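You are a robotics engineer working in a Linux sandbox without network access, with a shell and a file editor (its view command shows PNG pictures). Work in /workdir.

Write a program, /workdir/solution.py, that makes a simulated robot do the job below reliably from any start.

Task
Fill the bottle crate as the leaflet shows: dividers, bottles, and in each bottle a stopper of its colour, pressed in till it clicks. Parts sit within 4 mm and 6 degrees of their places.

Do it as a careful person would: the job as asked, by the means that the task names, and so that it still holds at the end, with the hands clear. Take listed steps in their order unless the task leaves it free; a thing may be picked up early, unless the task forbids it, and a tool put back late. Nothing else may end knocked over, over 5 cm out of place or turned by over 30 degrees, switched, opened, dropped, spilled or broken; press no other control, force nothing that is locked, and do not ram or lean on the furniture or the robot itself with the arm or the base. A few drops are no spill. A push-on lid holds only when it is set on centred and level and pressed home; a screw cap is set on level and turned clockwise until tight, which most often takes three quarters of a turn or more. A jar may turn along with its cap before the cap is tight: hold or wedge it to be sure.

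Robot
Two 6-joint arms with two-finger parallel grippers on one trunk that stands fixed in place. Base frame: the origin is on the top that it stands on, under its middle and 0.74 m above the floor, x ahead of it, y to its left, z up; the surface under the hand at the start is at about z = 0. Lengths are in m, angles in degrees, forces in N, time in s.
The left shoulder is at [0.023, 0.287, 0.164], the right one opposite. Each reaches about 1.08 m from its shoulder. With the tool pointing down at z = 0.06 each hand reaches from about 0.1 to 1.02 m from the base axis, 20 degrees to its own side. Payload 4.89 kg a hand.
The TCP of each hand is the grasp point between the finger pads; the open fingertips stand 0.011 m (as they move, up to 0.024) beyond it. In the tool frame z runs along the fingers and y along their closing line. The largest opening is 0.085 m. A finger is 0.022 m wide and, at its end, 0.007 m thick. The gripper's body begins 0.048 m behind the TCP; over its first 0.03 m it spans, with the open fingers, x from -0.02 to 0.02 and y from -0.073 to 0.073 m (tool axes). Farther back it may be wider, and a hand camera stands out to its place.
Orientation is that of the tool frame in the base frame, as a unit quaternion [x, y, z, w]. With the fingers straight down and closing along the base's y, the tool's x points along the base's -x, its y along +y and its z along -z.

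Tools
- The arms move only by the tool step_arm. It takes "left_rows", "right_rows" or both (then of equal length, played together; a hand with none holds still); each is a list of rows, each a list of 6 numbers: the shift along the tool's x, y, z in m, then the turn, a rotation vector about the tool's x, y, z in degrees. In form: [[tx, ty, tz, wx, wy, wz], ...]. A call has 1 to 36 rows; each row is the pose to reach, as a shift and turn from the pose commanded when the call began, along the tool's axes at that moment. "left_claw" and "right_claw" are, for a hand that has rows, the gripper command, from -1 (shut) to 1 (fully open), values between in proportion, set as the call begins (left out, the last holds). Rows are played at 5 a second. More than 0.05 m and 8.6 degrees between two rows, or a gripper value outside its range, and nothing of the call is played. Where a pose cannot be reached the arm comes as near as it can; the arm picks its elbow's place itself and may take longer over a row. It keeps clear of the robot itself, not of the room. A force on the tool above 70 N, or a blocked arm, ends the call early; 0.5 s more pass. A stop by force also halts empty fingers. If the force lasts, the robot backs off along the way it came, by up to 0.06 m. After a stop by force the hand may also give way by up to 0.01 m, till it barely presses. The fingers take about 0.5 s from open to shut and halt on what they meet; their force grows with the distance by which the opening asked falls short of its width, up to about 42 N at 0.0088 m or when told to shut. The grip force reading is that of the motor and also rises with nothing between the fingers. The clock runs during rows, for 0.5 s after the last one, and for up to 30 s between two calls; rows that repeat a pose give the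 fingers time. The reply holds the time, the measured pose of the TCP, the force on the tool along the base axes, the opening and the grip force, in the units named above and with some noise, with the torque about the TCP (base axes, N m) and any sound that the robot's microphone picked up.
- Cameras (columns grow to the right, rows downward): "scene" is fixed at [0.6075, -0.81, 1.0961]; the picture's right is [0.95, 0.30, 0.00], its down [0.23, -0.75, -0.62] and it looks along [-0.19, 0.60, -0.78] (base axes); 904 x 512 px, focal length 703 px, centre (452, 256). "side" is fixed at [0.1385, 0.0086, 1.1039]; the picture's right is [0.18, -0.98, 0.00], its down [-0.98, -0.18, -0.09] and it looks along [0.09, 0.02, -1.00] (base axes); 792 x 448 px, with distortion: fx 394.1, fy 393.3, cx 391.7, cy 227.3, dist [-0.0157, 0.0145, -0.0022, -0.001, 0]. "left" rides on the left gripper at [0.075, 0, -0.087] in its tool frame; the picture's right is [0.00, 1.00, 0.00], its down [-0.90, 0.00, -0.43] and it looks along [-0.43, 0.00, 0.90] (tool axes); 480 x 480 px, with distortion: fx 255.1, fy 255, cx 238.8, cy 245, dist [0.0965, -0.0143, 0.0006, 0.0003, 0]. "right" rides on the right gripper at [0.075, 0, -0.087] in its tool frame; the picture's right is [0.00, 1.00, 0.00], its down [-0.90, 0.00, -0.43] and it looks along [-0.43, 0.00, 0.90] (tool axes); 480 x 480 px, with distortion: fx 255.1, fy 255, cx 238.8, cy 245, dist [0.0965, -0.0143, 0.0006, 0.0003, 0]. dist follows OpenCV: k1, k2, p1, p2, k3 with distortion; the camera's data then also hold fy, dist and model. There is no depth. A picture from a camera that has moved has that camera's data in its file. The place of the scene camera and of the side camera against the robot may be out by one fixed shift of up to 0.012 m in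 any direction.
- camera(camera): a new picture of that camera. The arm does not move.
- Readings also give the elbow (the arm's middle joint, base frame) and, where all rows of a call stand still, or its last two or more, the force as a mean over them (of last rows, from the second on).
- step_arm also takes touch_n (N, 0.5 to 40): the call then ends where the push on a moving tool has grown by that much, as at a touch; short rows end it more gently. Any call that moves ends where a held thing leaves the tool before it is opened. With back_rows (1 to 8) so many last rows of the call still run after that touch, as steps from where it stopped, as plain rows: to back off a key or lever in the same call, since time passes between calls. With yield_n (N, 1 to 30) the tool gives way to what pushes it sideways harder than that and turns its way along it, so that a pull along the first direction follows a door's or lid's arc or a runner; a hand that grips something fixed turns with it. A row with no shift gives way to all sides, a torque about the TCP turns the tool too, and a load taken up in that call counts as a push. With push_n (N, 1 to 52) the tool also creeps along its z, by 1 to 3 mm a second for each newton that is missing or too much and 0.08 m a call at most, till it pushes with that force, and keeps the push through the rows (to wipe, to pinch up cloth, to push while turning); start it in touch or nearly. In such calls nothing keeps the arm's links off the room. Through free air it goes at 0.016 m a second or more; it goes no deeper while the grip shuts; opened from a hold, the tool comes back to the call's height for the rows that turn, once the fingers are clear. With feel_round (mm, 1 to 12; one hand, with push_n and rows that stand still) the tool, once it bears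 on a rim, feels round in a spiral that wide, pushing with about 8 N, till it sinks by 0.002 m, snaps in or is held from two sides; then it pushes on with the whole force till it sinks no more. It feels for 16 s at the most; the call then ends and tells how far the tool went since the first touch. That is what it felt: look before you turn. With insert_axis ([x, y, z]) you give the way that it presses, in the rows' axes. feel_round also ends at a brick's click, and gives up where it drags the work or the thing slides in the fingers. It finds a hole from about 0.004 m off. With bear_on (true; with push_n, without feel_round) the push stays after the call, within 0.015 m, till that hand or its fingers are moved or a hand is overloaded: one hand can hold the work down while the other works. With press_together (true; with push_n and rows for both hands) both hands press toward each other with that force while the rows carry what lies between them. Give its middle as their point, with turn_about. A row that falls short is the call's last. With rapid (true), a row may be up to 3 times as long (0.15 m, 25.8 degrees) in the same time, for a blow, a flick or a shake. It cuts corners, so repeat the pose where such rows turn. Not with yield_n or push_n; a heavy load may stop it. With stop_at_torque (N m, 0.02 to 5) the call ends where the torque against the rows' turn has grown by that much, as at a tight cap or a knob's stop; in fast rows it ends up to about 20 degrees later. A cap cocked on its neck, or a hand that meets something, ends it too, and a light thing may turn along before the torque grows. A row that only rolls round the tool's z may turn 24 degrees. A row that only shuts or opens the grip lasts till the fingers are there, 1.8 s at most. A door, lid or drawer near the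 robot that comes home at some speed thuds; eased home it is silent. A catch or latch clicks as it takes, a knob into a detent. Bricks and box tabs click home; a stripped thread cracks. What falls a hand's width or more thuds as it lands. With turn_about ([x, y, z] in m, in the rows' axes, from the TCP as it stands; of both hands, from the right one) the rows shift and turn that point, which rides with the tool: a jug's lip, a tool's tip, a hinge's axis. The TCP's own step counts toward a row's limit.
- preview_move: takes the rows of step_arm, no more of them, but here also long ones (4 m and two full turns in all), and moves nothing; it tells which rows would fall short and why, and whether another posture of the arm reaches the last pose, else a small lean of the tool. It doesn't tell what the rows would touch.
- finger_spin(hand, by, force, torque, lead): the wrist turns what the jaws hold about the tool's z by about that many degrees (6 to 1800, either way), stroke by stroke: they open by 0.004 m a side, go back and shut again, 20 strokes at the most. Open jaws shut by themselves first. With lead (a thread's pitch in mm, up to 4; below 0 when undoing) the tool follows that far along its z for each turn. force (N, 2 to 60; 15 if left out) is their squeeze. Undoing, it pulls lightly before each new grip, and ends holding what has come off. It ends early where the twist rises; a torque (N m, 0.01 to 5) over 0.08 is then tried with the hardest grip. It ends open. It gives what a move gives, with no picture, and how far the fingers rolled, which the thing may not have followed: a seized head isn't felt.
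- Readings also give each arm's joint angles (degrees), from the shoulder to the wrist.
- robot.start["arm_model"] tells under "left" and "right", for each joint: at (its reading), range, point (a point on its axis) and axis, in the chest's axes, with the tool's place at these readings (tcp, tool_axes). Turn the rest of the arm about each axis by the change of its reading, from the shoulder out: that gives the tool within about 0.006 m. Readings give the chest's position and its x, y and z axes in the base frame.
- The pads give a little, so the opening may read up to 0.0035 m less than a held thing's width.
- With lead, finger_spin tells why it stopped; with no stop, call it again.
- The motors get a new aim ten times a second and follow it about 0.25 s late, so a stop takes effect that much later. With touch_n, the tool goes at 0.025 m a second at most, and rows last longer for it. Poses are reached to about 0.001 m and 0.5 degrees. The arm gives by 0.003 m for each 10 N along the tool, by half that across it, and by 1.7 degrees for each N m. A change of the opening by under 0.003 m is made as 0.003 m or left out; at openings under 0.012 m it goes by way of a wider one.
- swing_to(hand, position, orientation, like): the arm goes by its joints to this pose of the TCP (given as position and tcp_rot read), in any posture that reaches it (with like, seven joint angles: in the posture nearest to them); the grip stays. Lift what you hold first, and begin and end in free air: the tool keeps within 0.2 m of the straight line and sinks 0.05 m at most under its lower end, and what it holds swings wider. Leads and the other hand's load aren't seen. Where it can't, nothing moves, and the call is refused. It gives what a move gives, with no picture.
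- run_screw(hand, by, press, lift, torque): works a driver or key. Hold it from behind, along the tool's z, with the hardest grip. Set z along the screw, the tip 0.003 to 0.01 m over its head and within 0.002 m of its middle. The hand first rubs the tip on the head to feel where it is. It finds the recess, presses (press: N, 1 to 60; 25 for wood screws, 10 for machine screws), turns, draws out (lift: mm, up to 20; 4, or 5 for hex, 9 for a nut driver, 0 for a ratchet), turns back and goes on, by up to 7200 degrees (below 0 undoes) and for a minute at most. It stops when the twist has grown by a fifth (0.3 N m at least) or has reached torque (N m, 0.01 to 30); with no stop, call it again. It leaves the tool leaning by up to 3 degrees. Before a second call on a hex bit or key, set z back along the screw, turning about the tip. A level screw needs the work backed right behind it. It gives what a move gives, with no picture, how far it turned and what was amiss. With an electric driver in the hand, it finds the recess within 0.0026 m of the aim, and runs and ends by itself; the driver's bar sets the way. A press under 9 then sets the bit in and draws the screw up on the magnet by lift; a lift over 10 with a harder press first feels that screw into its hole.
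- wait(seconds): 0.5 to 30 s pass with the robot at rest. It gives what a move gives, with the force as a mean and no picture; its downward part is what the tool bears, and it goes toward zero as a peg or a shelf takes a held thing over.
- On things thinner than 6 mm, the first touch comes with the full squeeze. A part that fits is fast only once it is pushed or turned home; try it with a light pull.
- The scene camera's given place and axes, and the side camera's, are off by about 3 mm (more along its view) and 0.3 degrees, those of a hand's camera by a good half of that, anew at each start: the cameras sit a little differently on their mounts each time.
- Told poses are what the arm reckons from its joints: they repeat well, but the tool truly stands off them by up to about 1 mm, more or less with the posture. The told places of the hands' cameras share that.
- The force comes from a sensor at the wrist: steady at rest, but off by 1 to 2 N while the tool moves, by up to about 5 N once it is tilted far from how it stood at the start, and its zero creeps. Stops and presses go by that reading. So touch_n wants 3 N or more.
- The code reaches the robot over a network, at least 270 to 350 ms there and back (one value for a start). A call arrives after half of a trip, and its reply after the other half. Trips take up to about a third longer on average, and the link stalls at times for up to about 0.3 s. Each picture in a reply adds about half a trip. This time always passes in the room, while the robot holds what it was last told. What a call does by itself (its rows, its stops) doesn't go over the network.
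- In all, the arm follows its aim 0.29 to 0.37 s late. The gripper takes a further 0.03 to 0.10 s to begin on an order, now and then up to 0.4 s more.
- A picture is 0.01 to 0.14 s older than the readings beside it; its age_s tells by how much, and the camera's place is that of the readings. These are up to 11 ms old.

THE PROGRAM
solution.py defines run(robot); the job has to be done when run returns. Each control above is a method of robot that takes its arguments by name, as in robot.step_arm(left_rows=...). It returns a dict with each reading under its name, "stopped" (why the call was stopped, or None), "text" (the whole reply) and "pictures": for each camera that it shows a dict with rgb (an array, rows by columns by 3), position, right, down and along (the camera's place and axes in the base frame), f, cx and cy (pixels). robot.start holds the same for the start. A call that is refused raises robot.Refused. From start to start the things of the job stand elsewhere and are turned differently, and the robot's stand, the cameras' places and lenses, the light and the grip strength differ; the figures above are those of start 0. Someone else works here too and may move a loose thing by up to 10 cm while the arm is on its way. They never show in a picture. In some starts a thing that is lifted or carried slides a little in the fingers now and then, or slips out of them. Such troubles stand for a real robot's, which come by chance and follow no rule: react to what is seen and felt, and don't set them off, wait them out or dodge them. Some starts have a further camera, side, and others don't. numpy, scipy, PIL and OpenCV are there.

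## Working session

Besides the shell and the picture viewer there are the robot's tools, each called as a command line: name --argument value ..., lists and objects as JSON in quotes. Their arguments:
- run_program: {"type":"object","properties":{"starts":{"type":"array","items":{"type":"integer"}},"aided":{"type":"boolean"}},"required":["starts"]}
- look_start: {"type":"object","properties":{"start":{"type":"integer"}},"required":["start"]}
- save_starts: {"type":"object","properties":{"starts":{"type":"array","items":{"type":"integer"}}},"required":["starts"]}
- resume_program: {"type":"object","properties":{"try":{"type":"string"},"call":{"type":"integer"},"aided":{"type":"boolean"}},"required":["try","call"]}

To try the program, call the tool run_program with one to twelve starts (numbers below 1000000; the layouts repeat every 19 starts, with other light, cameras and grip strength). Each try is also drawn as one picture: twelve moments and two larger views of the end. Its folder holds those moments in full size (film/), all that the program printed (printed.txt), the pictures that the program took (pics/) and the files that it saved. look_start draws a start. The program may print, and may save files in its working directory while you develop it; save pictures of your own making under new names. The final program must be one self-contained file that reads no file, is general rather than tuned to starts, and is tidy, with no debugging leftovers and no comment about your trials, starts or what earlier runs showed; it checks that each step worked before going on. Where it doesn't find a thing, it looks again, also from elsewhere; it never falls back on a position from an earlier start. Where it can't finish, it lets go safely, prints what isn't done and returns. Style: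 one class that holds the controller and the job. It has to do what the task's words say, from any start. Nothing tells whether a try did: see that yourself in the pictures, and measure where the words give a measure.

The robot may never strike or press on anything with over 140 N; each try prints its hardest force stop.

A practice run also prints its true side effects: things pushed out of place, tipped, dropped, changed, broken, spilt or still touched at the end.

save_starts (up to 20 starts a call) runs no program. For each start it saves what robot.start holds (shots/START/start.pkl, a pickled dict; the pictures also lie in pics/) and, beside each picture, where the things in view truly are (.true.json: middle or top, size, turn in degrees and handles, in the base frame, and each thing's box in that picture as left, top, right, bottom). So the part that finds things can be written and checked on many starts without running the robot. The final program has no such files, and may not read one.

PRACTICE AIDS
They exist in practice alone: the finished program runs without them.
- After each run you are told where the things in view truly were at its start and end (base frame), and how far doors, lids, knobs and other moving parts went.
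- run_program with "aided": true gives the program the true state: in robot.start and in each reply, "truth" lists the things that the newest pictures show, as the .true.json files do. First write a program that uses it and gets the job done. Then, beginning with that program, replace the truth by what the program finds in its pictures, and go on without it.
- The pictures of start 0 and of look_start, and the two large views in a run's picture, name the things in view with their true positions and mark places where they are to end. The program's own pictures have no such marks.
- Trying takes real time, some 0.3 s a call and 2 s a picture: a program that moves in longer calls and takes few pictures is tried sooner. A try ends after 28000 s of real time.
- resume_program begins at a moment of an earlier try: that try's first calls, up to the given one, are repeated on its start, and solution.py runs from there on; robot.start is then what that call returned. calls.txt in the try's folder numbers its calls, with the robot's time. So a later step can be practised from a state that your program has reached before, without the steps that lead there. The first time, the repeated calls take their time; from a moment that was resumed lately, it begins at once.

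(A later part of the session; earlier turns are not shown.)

View /tmp/a.png

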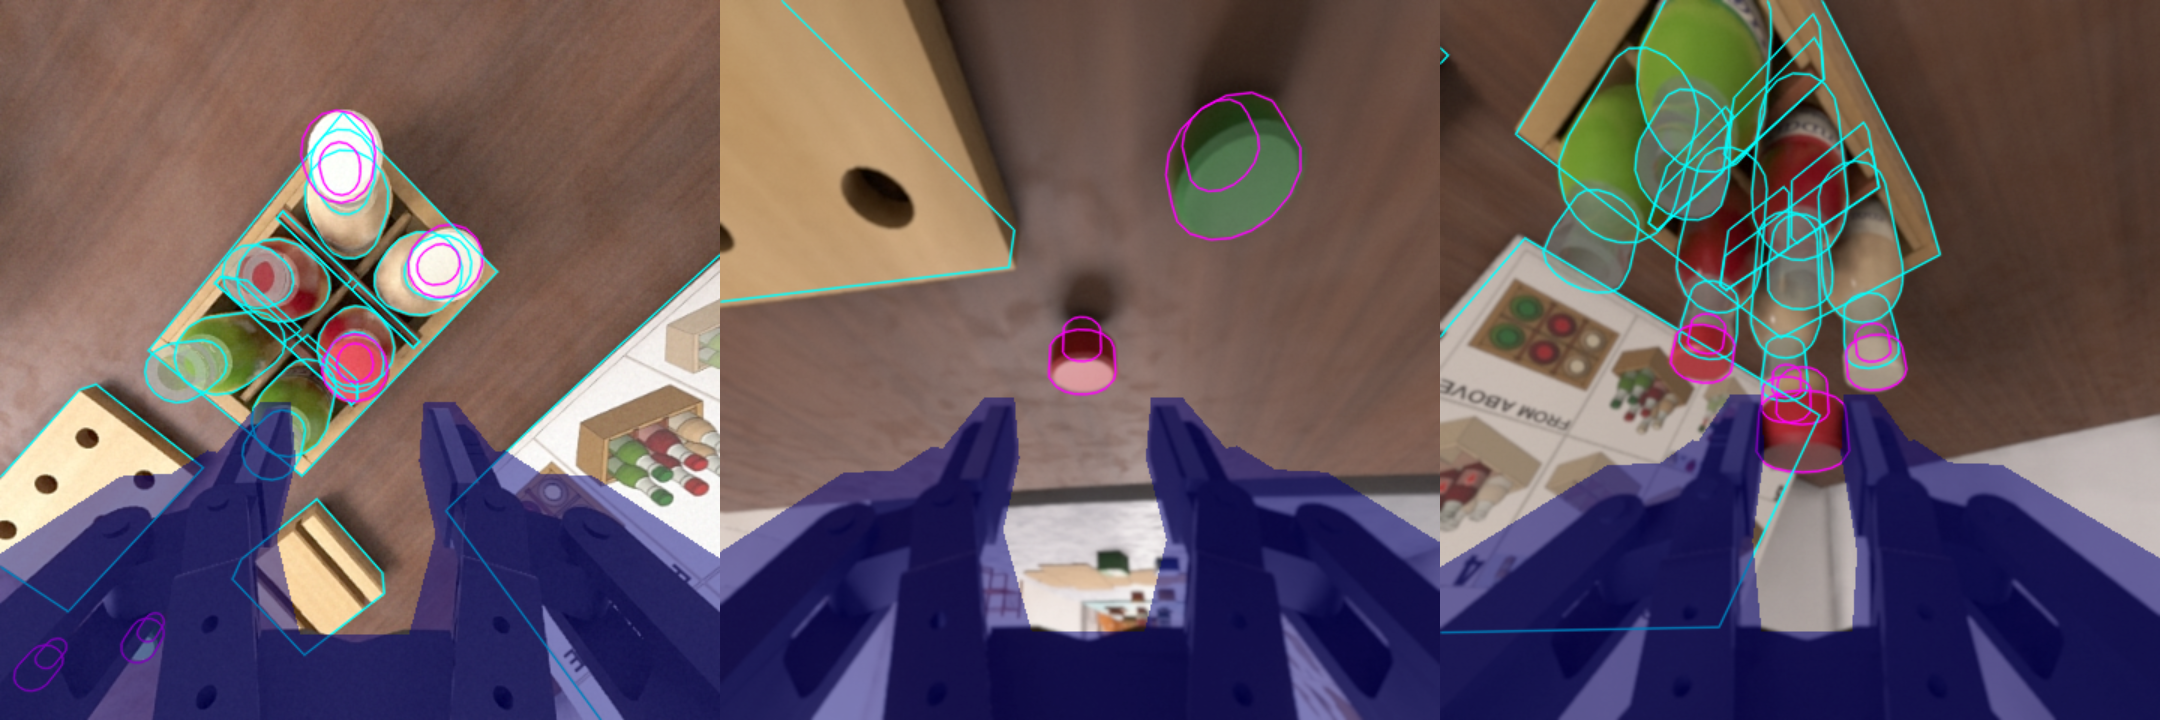

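run_program --starts '[58,59,60,61,62,63,64,65,66,67]' --aided true

```text
start 58: the program ran to its end; ended at 849 s after 348 calls; force stops 0; side effects: none; picture: runs/040_start58/film.png
truly, at the start (base frame, m): slotted divider middle [0.523, -0.112, 0.044], turned -5.0 degrees; slotted divider middle [0.519, -0.168, 0.044], turned -5.0 degrees; cream liqueur bottle middle [0.208, -0.076, 0.075], turned -72.0 degrees; cream liqueur bottle middle [0.235, 0.33, 0.075], turned 3.0 degrees; red liqueur bottle middle [0.419, 0.319, 0.075], turned 69.0 degrees; red liqueur bottle middle [0.178, 0.382, 0.075], turned 176.0 degrees; green liqueur bottle middle [0.324, 0.29, 0.075], turned -178.0 degrees; green liqueur bottle middle [0.217, 0.147, 0.075], turned 85.0 degrees; cream stopper middle [0.385, -0.059, 0.015], turned -160.0 degrees; cream stopper middle [0.52, -0.259, 0.015], turned -161.0 degrees; red stopper middle [0.213, 0.021, 0.015], turned 131.0 degrees; red stopper middle [0.609, -0.033, 0.015], turned -74.0 degrees; green stopper middle [0.099, -0.113, 0.015], turned -15.0 degrees; green stopper middle [0.486, 0.109, 0.015], turned 135.0 degrees; leaflet middle [0.636, 0.218, 0.133], turned -85.0 degrees; divider rack middle [0.521, -0.14, 0.013], turned -5.0 degrees
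truly, at the end (base frame, m): slotted divider middle [0.53, -0.05, 0.003], turned 6.0 degrees; slotted divider middle [0.361, 0.121, 0.04], turned 178.0 degrees; cream liqueur bottle middle [0.208, -0.076, 0.075], turned -72.0 degrees; cream liqueur bottle middle [0.235, 0.33, 0.075], turned 3.0 degrees; red liqueur bottle middle [0.419, 0.319, 0.075], turned 69.0 degrees; red liqueur bottle middle [0.098, 0.119, 0.075], turned -167.0 degrees; green liqueur bottle middle [0.324, 0.29, 0.075], turned -178.0 degrees; green liqueur bottle middle [0.217, 0.147, 0.075], turned 85.0 degrees; cream stopper middle [0.374, -0.06, 0.015], turned -161.0 degrees; cream stopper middle [0.52, -0.259, 0.015], turned -161.0 degrees; red stopper middle [0.213, 0.021, 0.015], turned 131.0 degrees; red stopper middle [0.609, -0.033, 0.015], turned -74.0 degrees; green stopper middle [0.099, -0.113, 0.015], turned -15.0 degrees; green stopper middle [0.486, 0.109, 0.015], turned 135.0 degrees; leaflet middle [0.639, 0.22, 0.133], turned -85.0 degrees; bottle crate middle [0.359, 0.09, 0.035], turned -93.0 degrees

start 59: the program ran to its end; ended at 1207 s after 486 calls; force stops 0; side effects: none; picture: runs/040_start59/film.png
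truly, at the start (base frame, m): slotted divider middle [0.532, -0.09, 0.044], turned -2.0 degrees; slotted divider middle [0.531, -0.146, 0.044], turned -2.0 degrees; cream liqueur bottle middle [0.201, 0.105, 0.075], turned 86.0 degrees; cream liqueur bottle middle [0.423, 0.243, 0.075], turned -111.0 degrees; red liqueur bottle middle [0.209, 0.356, 0.075], turned -27.0 degrees; red liqueur bottle middle [0.445, 0.53, 0.075], turned 70.0 degrees; green liqueur bottle middle [0.176, 0.22, 0.075], turned 125.0 degrees; green liqueur bottle middle [0.469, 0.358, 0.075], turned -144.0 degrees; cream stopper middle [0.199, 0.011, 0.015], turned 6.0 degrees; cream stopper middle [0.095, -0.129, 0.015], turned 172.0 degrees; red stopper middle [0.614, -0.216, 0.015], turned -141.0 degrees; red stopper middle [0.483, -0.036, 0.015], turned -89.0 degrees; green stopper middle [0.43, -0.25, 0.013], turned 106.0 degrees; green stopper middle [0.266, -0.065, 0.015], turned 41.0 degrees; leaflet middle [0.674, 0.21, 0.133], turned -90.0 degrees; divider rack middle [0.531, -0.118, 0.013], turned -2.0 degrees
truly, at the end (base frame, m): slotted divider middle [0.365, 0.059, 0.04], turned 0.0 degrees; slotted divider middle [0.365, 0.121, 0.04], turned 0.0 degrees; cream liqueur bottle middle [0.398, 0.152, 0.083], turned 114.0 degrees; cream liqueur bottle middle [0.335, 0.151, 0.083], turned -125.0 degrees; red liqueur bottle middle [0.397, 0.089, 0.083], turned -43.0 degrees; red liqueur bottle middle [0.334, 0.09, 0.083], turned 47.0 degrees; green liqueur bottle middle [0.396, 0.027, 0.083], turned 142.0 degrees; green liqueur bottle middle [0.335, 0.029, 0.083], turned -175.0 degrees; cream stopper middle [0.398, 0.152, 0.159], turned 1.0 degrees; cream stopper middle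 [0.335, 0.151, 0.159], turned -116.0 degrees; red stopper middle [0.397, 0.089, 0.159], turned -106.0 degrees; red stopper middle [0.334, 0.09, 0.159], turned -64.0 degrees; green stopper middle [0.335, 0.029, 0.159], turned 148.0 degrees; green stopper middle [0.396, 0.027, 0.159], turned 61.0 degrees; bottle crate middle [0.365, 0.09, 0.035], turned -90.0 degrees; stopper block middle [0.34, -0.206, 0.01], turned -81.0 degrees

start 60: the simulator could not run this start; take another

start 61: the simulator could not run this start; take another

start 62: the program ran to its end; ended at 732 s after 312 calls; force stops 0; side effects: none; picture: runs/040_start62/film.png
truly, at the start (base frame, m): slotted divider middle [0.486, -0.009, 0.044], turned -11.0 degrees; slotted divider middle [0.476, -0.064, 0.044], turned -11.0 degrees; cream liqueur bottle middle [0.364, 0.39, 0.075], turned 64.0 degrees; cream liqueur bottle middle [0.354, 0.579, 0.075], turned 93.0 degrees; red liqueur bottle middle [0.505, 0.426, 0.075], turned 169.0 degrees; red liqueur bottle middle [0.207, 0.612, 0.075], turned 30.0 degrees; green liqueur bottle middle [0.327, 0.483, 0.075], turned 71.0 degrees; green liqueur bottle middle [0.446, 0.547, 0.075], turned 138.0 degrees; cream stopper middle [0.196, -0.125, 0.015], turned -36.0 degrees; cream stopper middle [0.144, 0.158, 0.015], turned 93.0 degrees; red stopper middle [0.483, -0.167, 0.015], turned -87.0 degrees; red stopper middle [0.236, 0.202, 0.015], turned -153.0 degrees; green stopper middle [0.484, 0.121, 0.015], turned 5.0 degrees; green stopper middle [0.35, 0.041, 0.015], turned 24.0 degrees; bottle crate middle [0.36, 0.19, 0.035], turned -90.0 degrees; divider rack middle [0.481, -0.036, 0.013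], turned -11.0 degrees
truly, at the end (base frame, m): slotted divider middle [0.359, 0.159, 0.04], turned 0.0 degrees; slotted divider middle [0.359, 0.221, 0.04], turned 0.0 degrees; cream liqueur bottle middle [0.388, 0.252, 0.083], turned 44.0 degrees; cream liqueur bottle middle [0.328, 0.252, 0.083], turned 32.0 degrees; red liqueur bottle middle [0.389, 0.191, 0.083], turned 168.0 degrees; red liqueur bottle middle [0.328, 0.19, 0.083], turned -72.0 degrees; green liqueur bottle middle [0.326, 0.127, 0.083], turned 4.0 degrees; green liqueur bottle middle [0.39, 0.128, 0.083], turned 74.0 degrees; cream stopper middle [0.388, 0.252, 0.159], turned 7.0 degrees; cream stopper middle [0.328, 0.252, 0.159], turned 114.0 degrees; red stopper middle [0.389, 0.191, 0.159], turned -47.0 degrees; red stopper middle [0.328, 0.19, 0.159], turned 178.0 degrees; green stopper middle [0.39, 0.128, 0.159], turned -37.0 degrees; green stopper middle [0.326, 0.127, 0.159], turned -35.0 degrees; stopper block middle [0.314, -0.085, 0.01], turned -90.0 degrees; bottle crate middle [0.358, 0.19, 0.035], turned -90.0 degrees

start 63: the program ran to its end; ended at 735 s after 331 calls; force stops 0; side effects: none; picture: runs/040_start63/film.png
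truly, at the start (base frame, m): slotted divider middle [0.469, -0.241, 0.044], turned -1.0 degrees; slotted divider middle [0.468, -0.297, 0.044], turned -1.0 degrees; cream liqueur bottle middle [0.451, 0.023, 0.075], turned 23.0 degrees; cream liqueur bottle middle [0.364, 0.107, 0.075], turned 115.0 degrees; red liqueur bottle middle [0.257, 0.2, 0.075], turned -90.0 degrees; red liqueur bottle middle [0.424, 0.305, 0.075], turned 136.0 degrees; green liqueur bottle middle [0.218, 0.279, 0.075], turned 162.0 degrees; green liqueur bottle middle [0.155, -0.034, 0.075], turned 8.0 degrees; cream stopper middle [0.218, -0.504, 0.015], turned 51.0 degrees; cream stopper middle [0.46, -0.051, 0.015], turned -83.0 degrees; red stopper middle [0.399, -0.396, 0.015], turned -75.0 degrees; red stopper middle [0.111, -0.278, 0.015], turned 30.0 degrees; green stopper middle [0.084, -0.182, 0.015], turned -126.0 degrees; green stopper middle [0.364, -0.325, 0.015], turned -129.0 degrees; leaflet middle [0.608, 0.127, 0.133], turned -88.0 degrees; divider rack middle [0.469, -0.269, 0.013], turned -1.0 degrees
truly, at the end (base frame, m): slotted divider middle [0.315, -0.028, 0.04], turned 179.0 degrees; slotted divider middle [0.315, -0.09, 0.04], turned -1.0 degrees; cream liqueur bottle middle [0.347, 0.004, 0.083], turned 11.0 degrees; cream liqueur bottle middle [0.284, 0.004, 0.083], turned 93.0 degrees; red liqueur bottle middle [0.346, -0.059, 0.083], turned -64.0 degrees; red liqueur bottle middle [0.283, -0.057, 0.083], turned 81.0 degrees; green liqueur bottle middle [0.285, -0.119, 0.083], turned 89.0 degrees; green liqueur bottle middle [0.345, -0.119, 0.083], turned 21.0 degrees; cream stopper middle [0.284, 0.004, 0.159], turned 41.0 degrees; cream stopper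 middle [0.347, 0.004, 0.159], turned -84.0 degrees; red stopper middle [0.346, -0.059, 0.159], turned -57.0 degrees; red stopper middle [0.283, -0.057, 0.159], turned 141.0 degrees; green stopper middle [0.345, -0.119, 0.159], turned -105.0 degrees; green stopper middle [0.285, -0.119, 0.159], turned -169.0 degrees; bottle crate middle [0.315, -0.059, 0.035], turned -91.0 degrees

start 64: the program ran to its end; ended at 723 s after 317 calls; force stops 0; side effects: none; picture: runs/040_start64/film.png
truly, at the start (base frame, m): slotted divider middle [0.487, -0.328, 0.044], turned -17.0 degrees; slotted divider middle [0.47, -0.382, 0.044], turned -17.0 degrees; cream liqueur bottle middle [0.378, 0.211, 0.075], turned -17.0 degrees; cream liqueur bottle middle [0.098, 0.083, 0.075], turned 113.0 degrees; red liqueur bottle middle [0.185, 0.053, 0.075], turned -30.0 degrees; red liqueur bottle middle [0.412, 0.052, 0.075], turned -105.0 degrees; green liqueur bottle middle [0.495, 0.024, 0.075], turned -174.0 degrees; green liqueur bottle middle [0.263, 0.26, 0.075], turned 98.0 degrees; cream stopper middle [0.459, -0.457, 0.015], turned -138.0 degrees; cream stopper middle [0.485, -0.201, 0.015], turned 116.0 degrees; red stopper middle [0.336, -0.25, 0.015], turned 125.0 degrees; red stopper middle [0.447, -0.257, 0.015], turned 34.0 degrees; green stopper middle [0.155, -0.138, 0.015], turned -14.0 degrees; green stopper middle [0.265, -0.256, 0.015], turned 58.0 degrees; leaflet middle [0.661, 0.035, 0.133], turned -94.0 degrees; bottle crate middle [0.36, -0.11, 0.035], turned -90.0 degrees
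truly, at the end (base frame, m): slotted divider middle [0.358, -0.141, 0.04], turned 0.0 degrees; slotted divider middle [0.358, -0.079, 0.04], turned 0.0 degrees; cream liqueur bottle middle [0.327, -0.048, 0.083], turned -38.0 degrees; cream liqueur bottle middle [0.389, -0.048, 0.083], turned 69.0 degrees; red liqueur bottle middle [0.328, -0.11, 0.083], turned -61.0 degrees; red liqueur bottle middle [0.391, -0.109, 0.083], turned -78.0 degrees; green liqueur bottle middle [0.39, -0.172, 0.083], turned 169.0 degrees; green liqueur bottle middle [0.328, -0.171, 0.083], turned 71.0 degrees; cream stopper middle [0.389, -0.048, 0.159], turned -80.0 degrees; cream stopper middle [0.327, -0.048, 0.159], turned 89.0 degrees; red stopper middle [0.328, -0.11, 0.159], turned 163.0 degrees; red stopper middle [0.391, -0.109, 0.159], turned 75.0 degrees; green stopper middle [0.39, -0.172, 0.159], turned 9.0 degrees; green stopper middle [0.328, -0.171, 0.159], turned 103.0 degrees; bottle crate middle [0.358, -0.11, 0.035], turned -90.0 degrees

start 65: the program ran to its end; ended at 720 s after 321 calls; force stops 0; side effects: none; picture: runs/040_start65/film.png
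truly, at the start (base frame, m): slotted divider middle [0.498, -0.196, 0.044], turned -2.0 degrees; slotted divider middle [0.496, -0.252, 0.044], turned -2.0 degrees; cream liqueur bottle middle [0.225, 0.37, 0.075], turned -14.0 degrees; cream liqueur bottle middle [0.288, 0.224, 0.075], turned -92.0 degrees; red liqueur bottle middle [0.521, 0.171, 0.075], turned 83.0 degrees; red liqueur bottle middle [0.501, -0.102, 0.075], turned -32.0 degrees; green liqueur bottle middle [0.213, 0.149, 0.075], turned -115.0 degrees; green liqueur bottle middle [0.424, 0.494, 0.075], turned -165.0 degrees; cream stopper middle [0.226, -0.397, 0.015], turned 91.0 degrees; cream stopper middle [0.138, -0.233, 0.015], turned 110.0 degrees; red stopper middle [0.534, -0.32, 0.015], turned -111.0 degrees; red stopper middle [0.191, -0.091, 0.015], turned 67.0 degrees; green stopper middle [0.048, -0.192, 0.015], turned -46.0 degrees; green stopper middle [0.25, -0.143, 0.015], turned 24.0 degrees; leaflet middle [0.661, 0.143, 0.133], turned -90.0 degrees; divider rack middle [0.497, -0.224, 0.013], turned -2.0 degrees
truly, at the end (base frame, m): slotted divider middle [0.358, -0.041, 0.04], turned 0.0 degrees; slotted divider middle [0.358, 0.02, 0.04], turned 0.0 degrees; cream liqueur bottle middle [0.326, 0.051, 0.083], turned 2.0 degrees; cream liqueur bottle middle [0.388, 0.051, 0.083], turned -112.0 degrees; red liqueur bottle middle [0.327, -0.011, 0.083], turned 82.0 degrees; red liqueur bottle middle [0.39, -0.011, 0.083], turned -15.0 degrees; green liqueur bottle middle [0.39, -0.073, 0.083], turned -150.0 degrees; green liqueur bottle middle [0.326, -0.072, 0.083], turned 77.0 degrees; cream stopper middle [0.326, 0.051, 0.159], turned 160.0 degrees; cream stopper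 middle [0.388, 0.051, 0.159], turned 140.0 degrees; red stopper middle [0.327, -0.011, 0.159], turned -85.0 degrees; red stopper middle [0.39, -0.011, 0.159], turned 94.0 degrees; green stopper middle [0.39, -0.073, 0.159], turned -7.0 degrees; green stopper middle [0.326, -0.072, 0.159], turned 59.0 degrees; bottle crate middle [0.358, -0.01, 0.035], turned -90.0 degrees

start 66: the program ran to its end; ended at 754 s after 331 calls; force stops 0; side effects: none; picture: runs/040_start66/film.png
truly, at the start (base frame, m): slotted divider middle [0.563, -0.183, 0.044], turned 29.0 degrees; slotted divider middle [0.59, -0.232, 0.044], turned 29.0 degrees; cream liqueur bottle middle [0.162, -0.15, 0.075], turned -94.0 degrees; cream liqueur bottle middle [0.459, 0.362, 0.075], turned -156.0 degrees; red liqueur bottle middle [0.267, 0.269, 0.075], turned -49.0 degrees; red liqueur bottle middle [0.434, 0.247, 0.075], turned -76.0 degrees; green liqueur bottle middle [0.424, 0.17, 0.075], turned -179.0 degrees; green liqueur bottle middle [0.191, -0.043, 0.075], turned 130.0 degrees; cream stopper middle [0.404, -0.161, 0.015], turned 113.0 degrees; cream stopper middle [0.282, -0.16, 0.015], turned -46.0 degrees; red stopper middle [0.489, -0.329, 0.015], turned -101.0 degrees; red stopper middle [0.112, -0.309, 0.015], turned 157.0 degrees; green stopper middle [0.552, -0.106, 0.015], turned 106.0 degrees; green stopper middle [0.198, -0.218, 0.015], turned -14.0 degrees; leaflet middle [0.631, 0.19, 0.133], turned -86.0 degrees; divider rack middle [0.576, -0.207, 0.013], turned 29.0 degrees
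truly, at the end (base frame, m): slotted divider middle [0.359, 0.02, 0.04], turned 0.0 degrees; slotted divider middle [0.359, -0.041, 0.04], turned 0.0 degrees; cream liqueur bottle middle [0.391, 0.051, 0.083], turned -53.0 degrees; cream liqueur bottle middle [0.328, 0.052, 0.083], turned 151.0 degrees; red liqueur bottle middle [0.329, -0.011, 0.083], turned -89.0 degrees; red liqueur bottle middle [0.39, -0.011, 0.083], turned -72.0 degrees; green liqueur bottle middle [0.328, -0.073, 0.083], turned 154.0 degrees; green liqueur bottle middle [0.39, -0.071, 0.083], turned 150.0 degrees; cream stopper middle [0.391, 0.051, 0.159], turned 146.0 degrees; cream stopper middle [0.328, 0.052, 0.159], turned -27.0 degrees; red stopper middle [0.39, -0.011, 0.159], turned -77.0 degrees; red stopper middle [0.329, -0.011, 0.159], turned -163.0 degrees; green stopper middle [0.39, -0.071, 0.159], turned 106.0 degrees; green stopper middle [0.328, -0.073, 0.159], turned 9.0 degrees; bottle crate middle [0.359, -0.011, 0.035], turned -90.0 degrees

start 67: the program ran to its end; ended at 804 s after 354 calls; force stops 0; side effects: none; picture: runs/040_start67/film.png
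truly, at the start (base frame, m): slotted divider middle [0.563, -0.244, 0.044], turned 13.0 degrees; slotted divider middle [0.576, -0.299, 0.044], turned 13.0 degrees; cream liqueur bottle middle [0.229, -0.024, 0.075], turned 110.0 degrees; cream liqueur bottle middle [0.382, 0.252, 0.075], turned 94.0 degrees; red liqueur bottle middle [0.228, 0.247, 0.075], turned -38.0 degrees; red liqueur bottle middle [0.499, 0.069, 0.075], turned -14.0 degrees; green liqueur bottle middle [0.254, 0.332, 0.075], turned 105.0 degrees; green liqueur bottle middle [0.337, 0.056, 0.075], turned -89.0 degrees; cream stopper middle [0.449, -0.283, 0.015], turned -73.0 degrees; cream stopper middle [0.21, -0.387, 0.015], turned -159.0 degrees; red stopper middle [0.462, -0.376, 0.015], turned -59.0 degrees; red stopper middle [0.485, -0.053, 0.015], turned 162.0 degrees; green stopper middle [0.328, -0.532, 0.015], turned -14.0 degrees; green stopper middle [0.229, -0.197, 0.015], turned -29.0 degrees; leaflet middle [0.658, 0.057, 0.133], turned -87.0 degrees; divider rack middle [0.57, -0.271, 0.013], turned 13.0 degrees
truly, at the end (base frame, m): slotted divider middle [0.359, -0.081, 0.04], turned 0.0 degrees; slotted divider middle [0.359, -0.144, 0.04], turned 0.0 degrees; cream liqueur bottle middle [0.391, -0.05, 0.083], turned 97.0 degrees; cream liqueur bottle middle [0.33, -0.052, 0.083], turned 78.0 degrees; red liqueur bottle middle [0.33, -0.113, 0.083], turned -60.0 degrees; red liqueur bottle middle [0.392, -0.113, 0.083], turned -4.0 degrees; green liqueur bottle middle [0.328, -0.176, 0.083], turned 64.0 degrees; green liqueur bottle middle [0.391, -0.174, 0.083], turned -101.0 degrees; cream stopper middle [0.391, -0.05, 0.159], turned -80.0 degrees; cream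 stopper middle [0.33, -0.052, 0.159], turned -83.0 degrees; red stopper middle [0.392, -0.113, 0.159], turned -61.0 degrees; red stopper middle [0.33, -0.113, 0.159], turned -83.0 degrees; green stopper middle [0.328, -0.176, 0.159], turned 101.0 degrees; green stopper middle [0.391, -0.174, 0.159], turned 50.0 degrees; bottle crate middle [0.359, -0.113, 0.035], turned -90.0 degrees; stopper block middle [0.314, -0.385, 0.01], turned -90.0 degrees
```

```bash
cd /workdir && ./sumup 040; ./story runs/040_start58 "" 600 | cut -c1-220 | head -150
```

```text
== 040_start58 snaps 0 thuds 0 leant 0 puts 1 END t 848.4 cpu 294 Not done: divider, cream bottle, cream bottle, red bottle, red bottle, green bottle, green
      1    the divider slipped out of the fingers.
     13    no divider can be reached.
== 040_start59 snaps 6 thuds 0 leant 0 puts 0 END t 1205.9 cpu 315 The crate is filled.
      2    the divider slipped out of the fingers.
      1    the fingers did not close on the bottle.
== 040_start60 snaps 0 thuds 0 leant 0 puts 0  
== 040_start61 snaps 0 thuds 0 leant 0 puts 0  
== 040_start62 snaps 6 thuds 0 leant 0 puts 0 END t 732.0 cpu 176 The crate is filled.
== 040_start63 snaps 6 thuds 0 leant 0 puts 0 END t 733.9 cpu 180 The crate is filled.
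      1    the divider stopped 62 mm above its seat.
== 040_start64 snaps 6 thuds 0 leant 0 puts 0 END t 722.2 cpu 180 The crate is filled.
== 040_start65 snaps 6 thuds 0 leant 0 puts 0 END t 719.5 cpu 177 The crate is filled.
== 040_start66 snaps 6 thuds 0 leant 0 puts 0 END t 753.4 cpu 197 The crate is filled.
      1    the fingers did not close on the stopper.
      1    the stopper does not show where it should be.
== 040_start67 snaps 6 thuds 0 leant 0 puts 1 END t 803.7 cpu 195 The crate is filled.
      1    the stopper does not show where it should be.
divider None:  Pld0 ins !divider slipped. Prd0 ins => True
divider None:  Prb15 put DRAG !no divider can be reached. DRAG !no divider can be reached. DRAG !no divider can be reached. DRAG !no divider can be reached. DRAG !no divider can be reached. DRAG !no divider can be reache
Not done: divider, cream bottle, cream bottle, red bottle, red bottle, green bottle, green bottle, cream stopper, cream stopper, red stopper, red stopper, green stopper, green stopper.
END t 848.4 cpu 294
```

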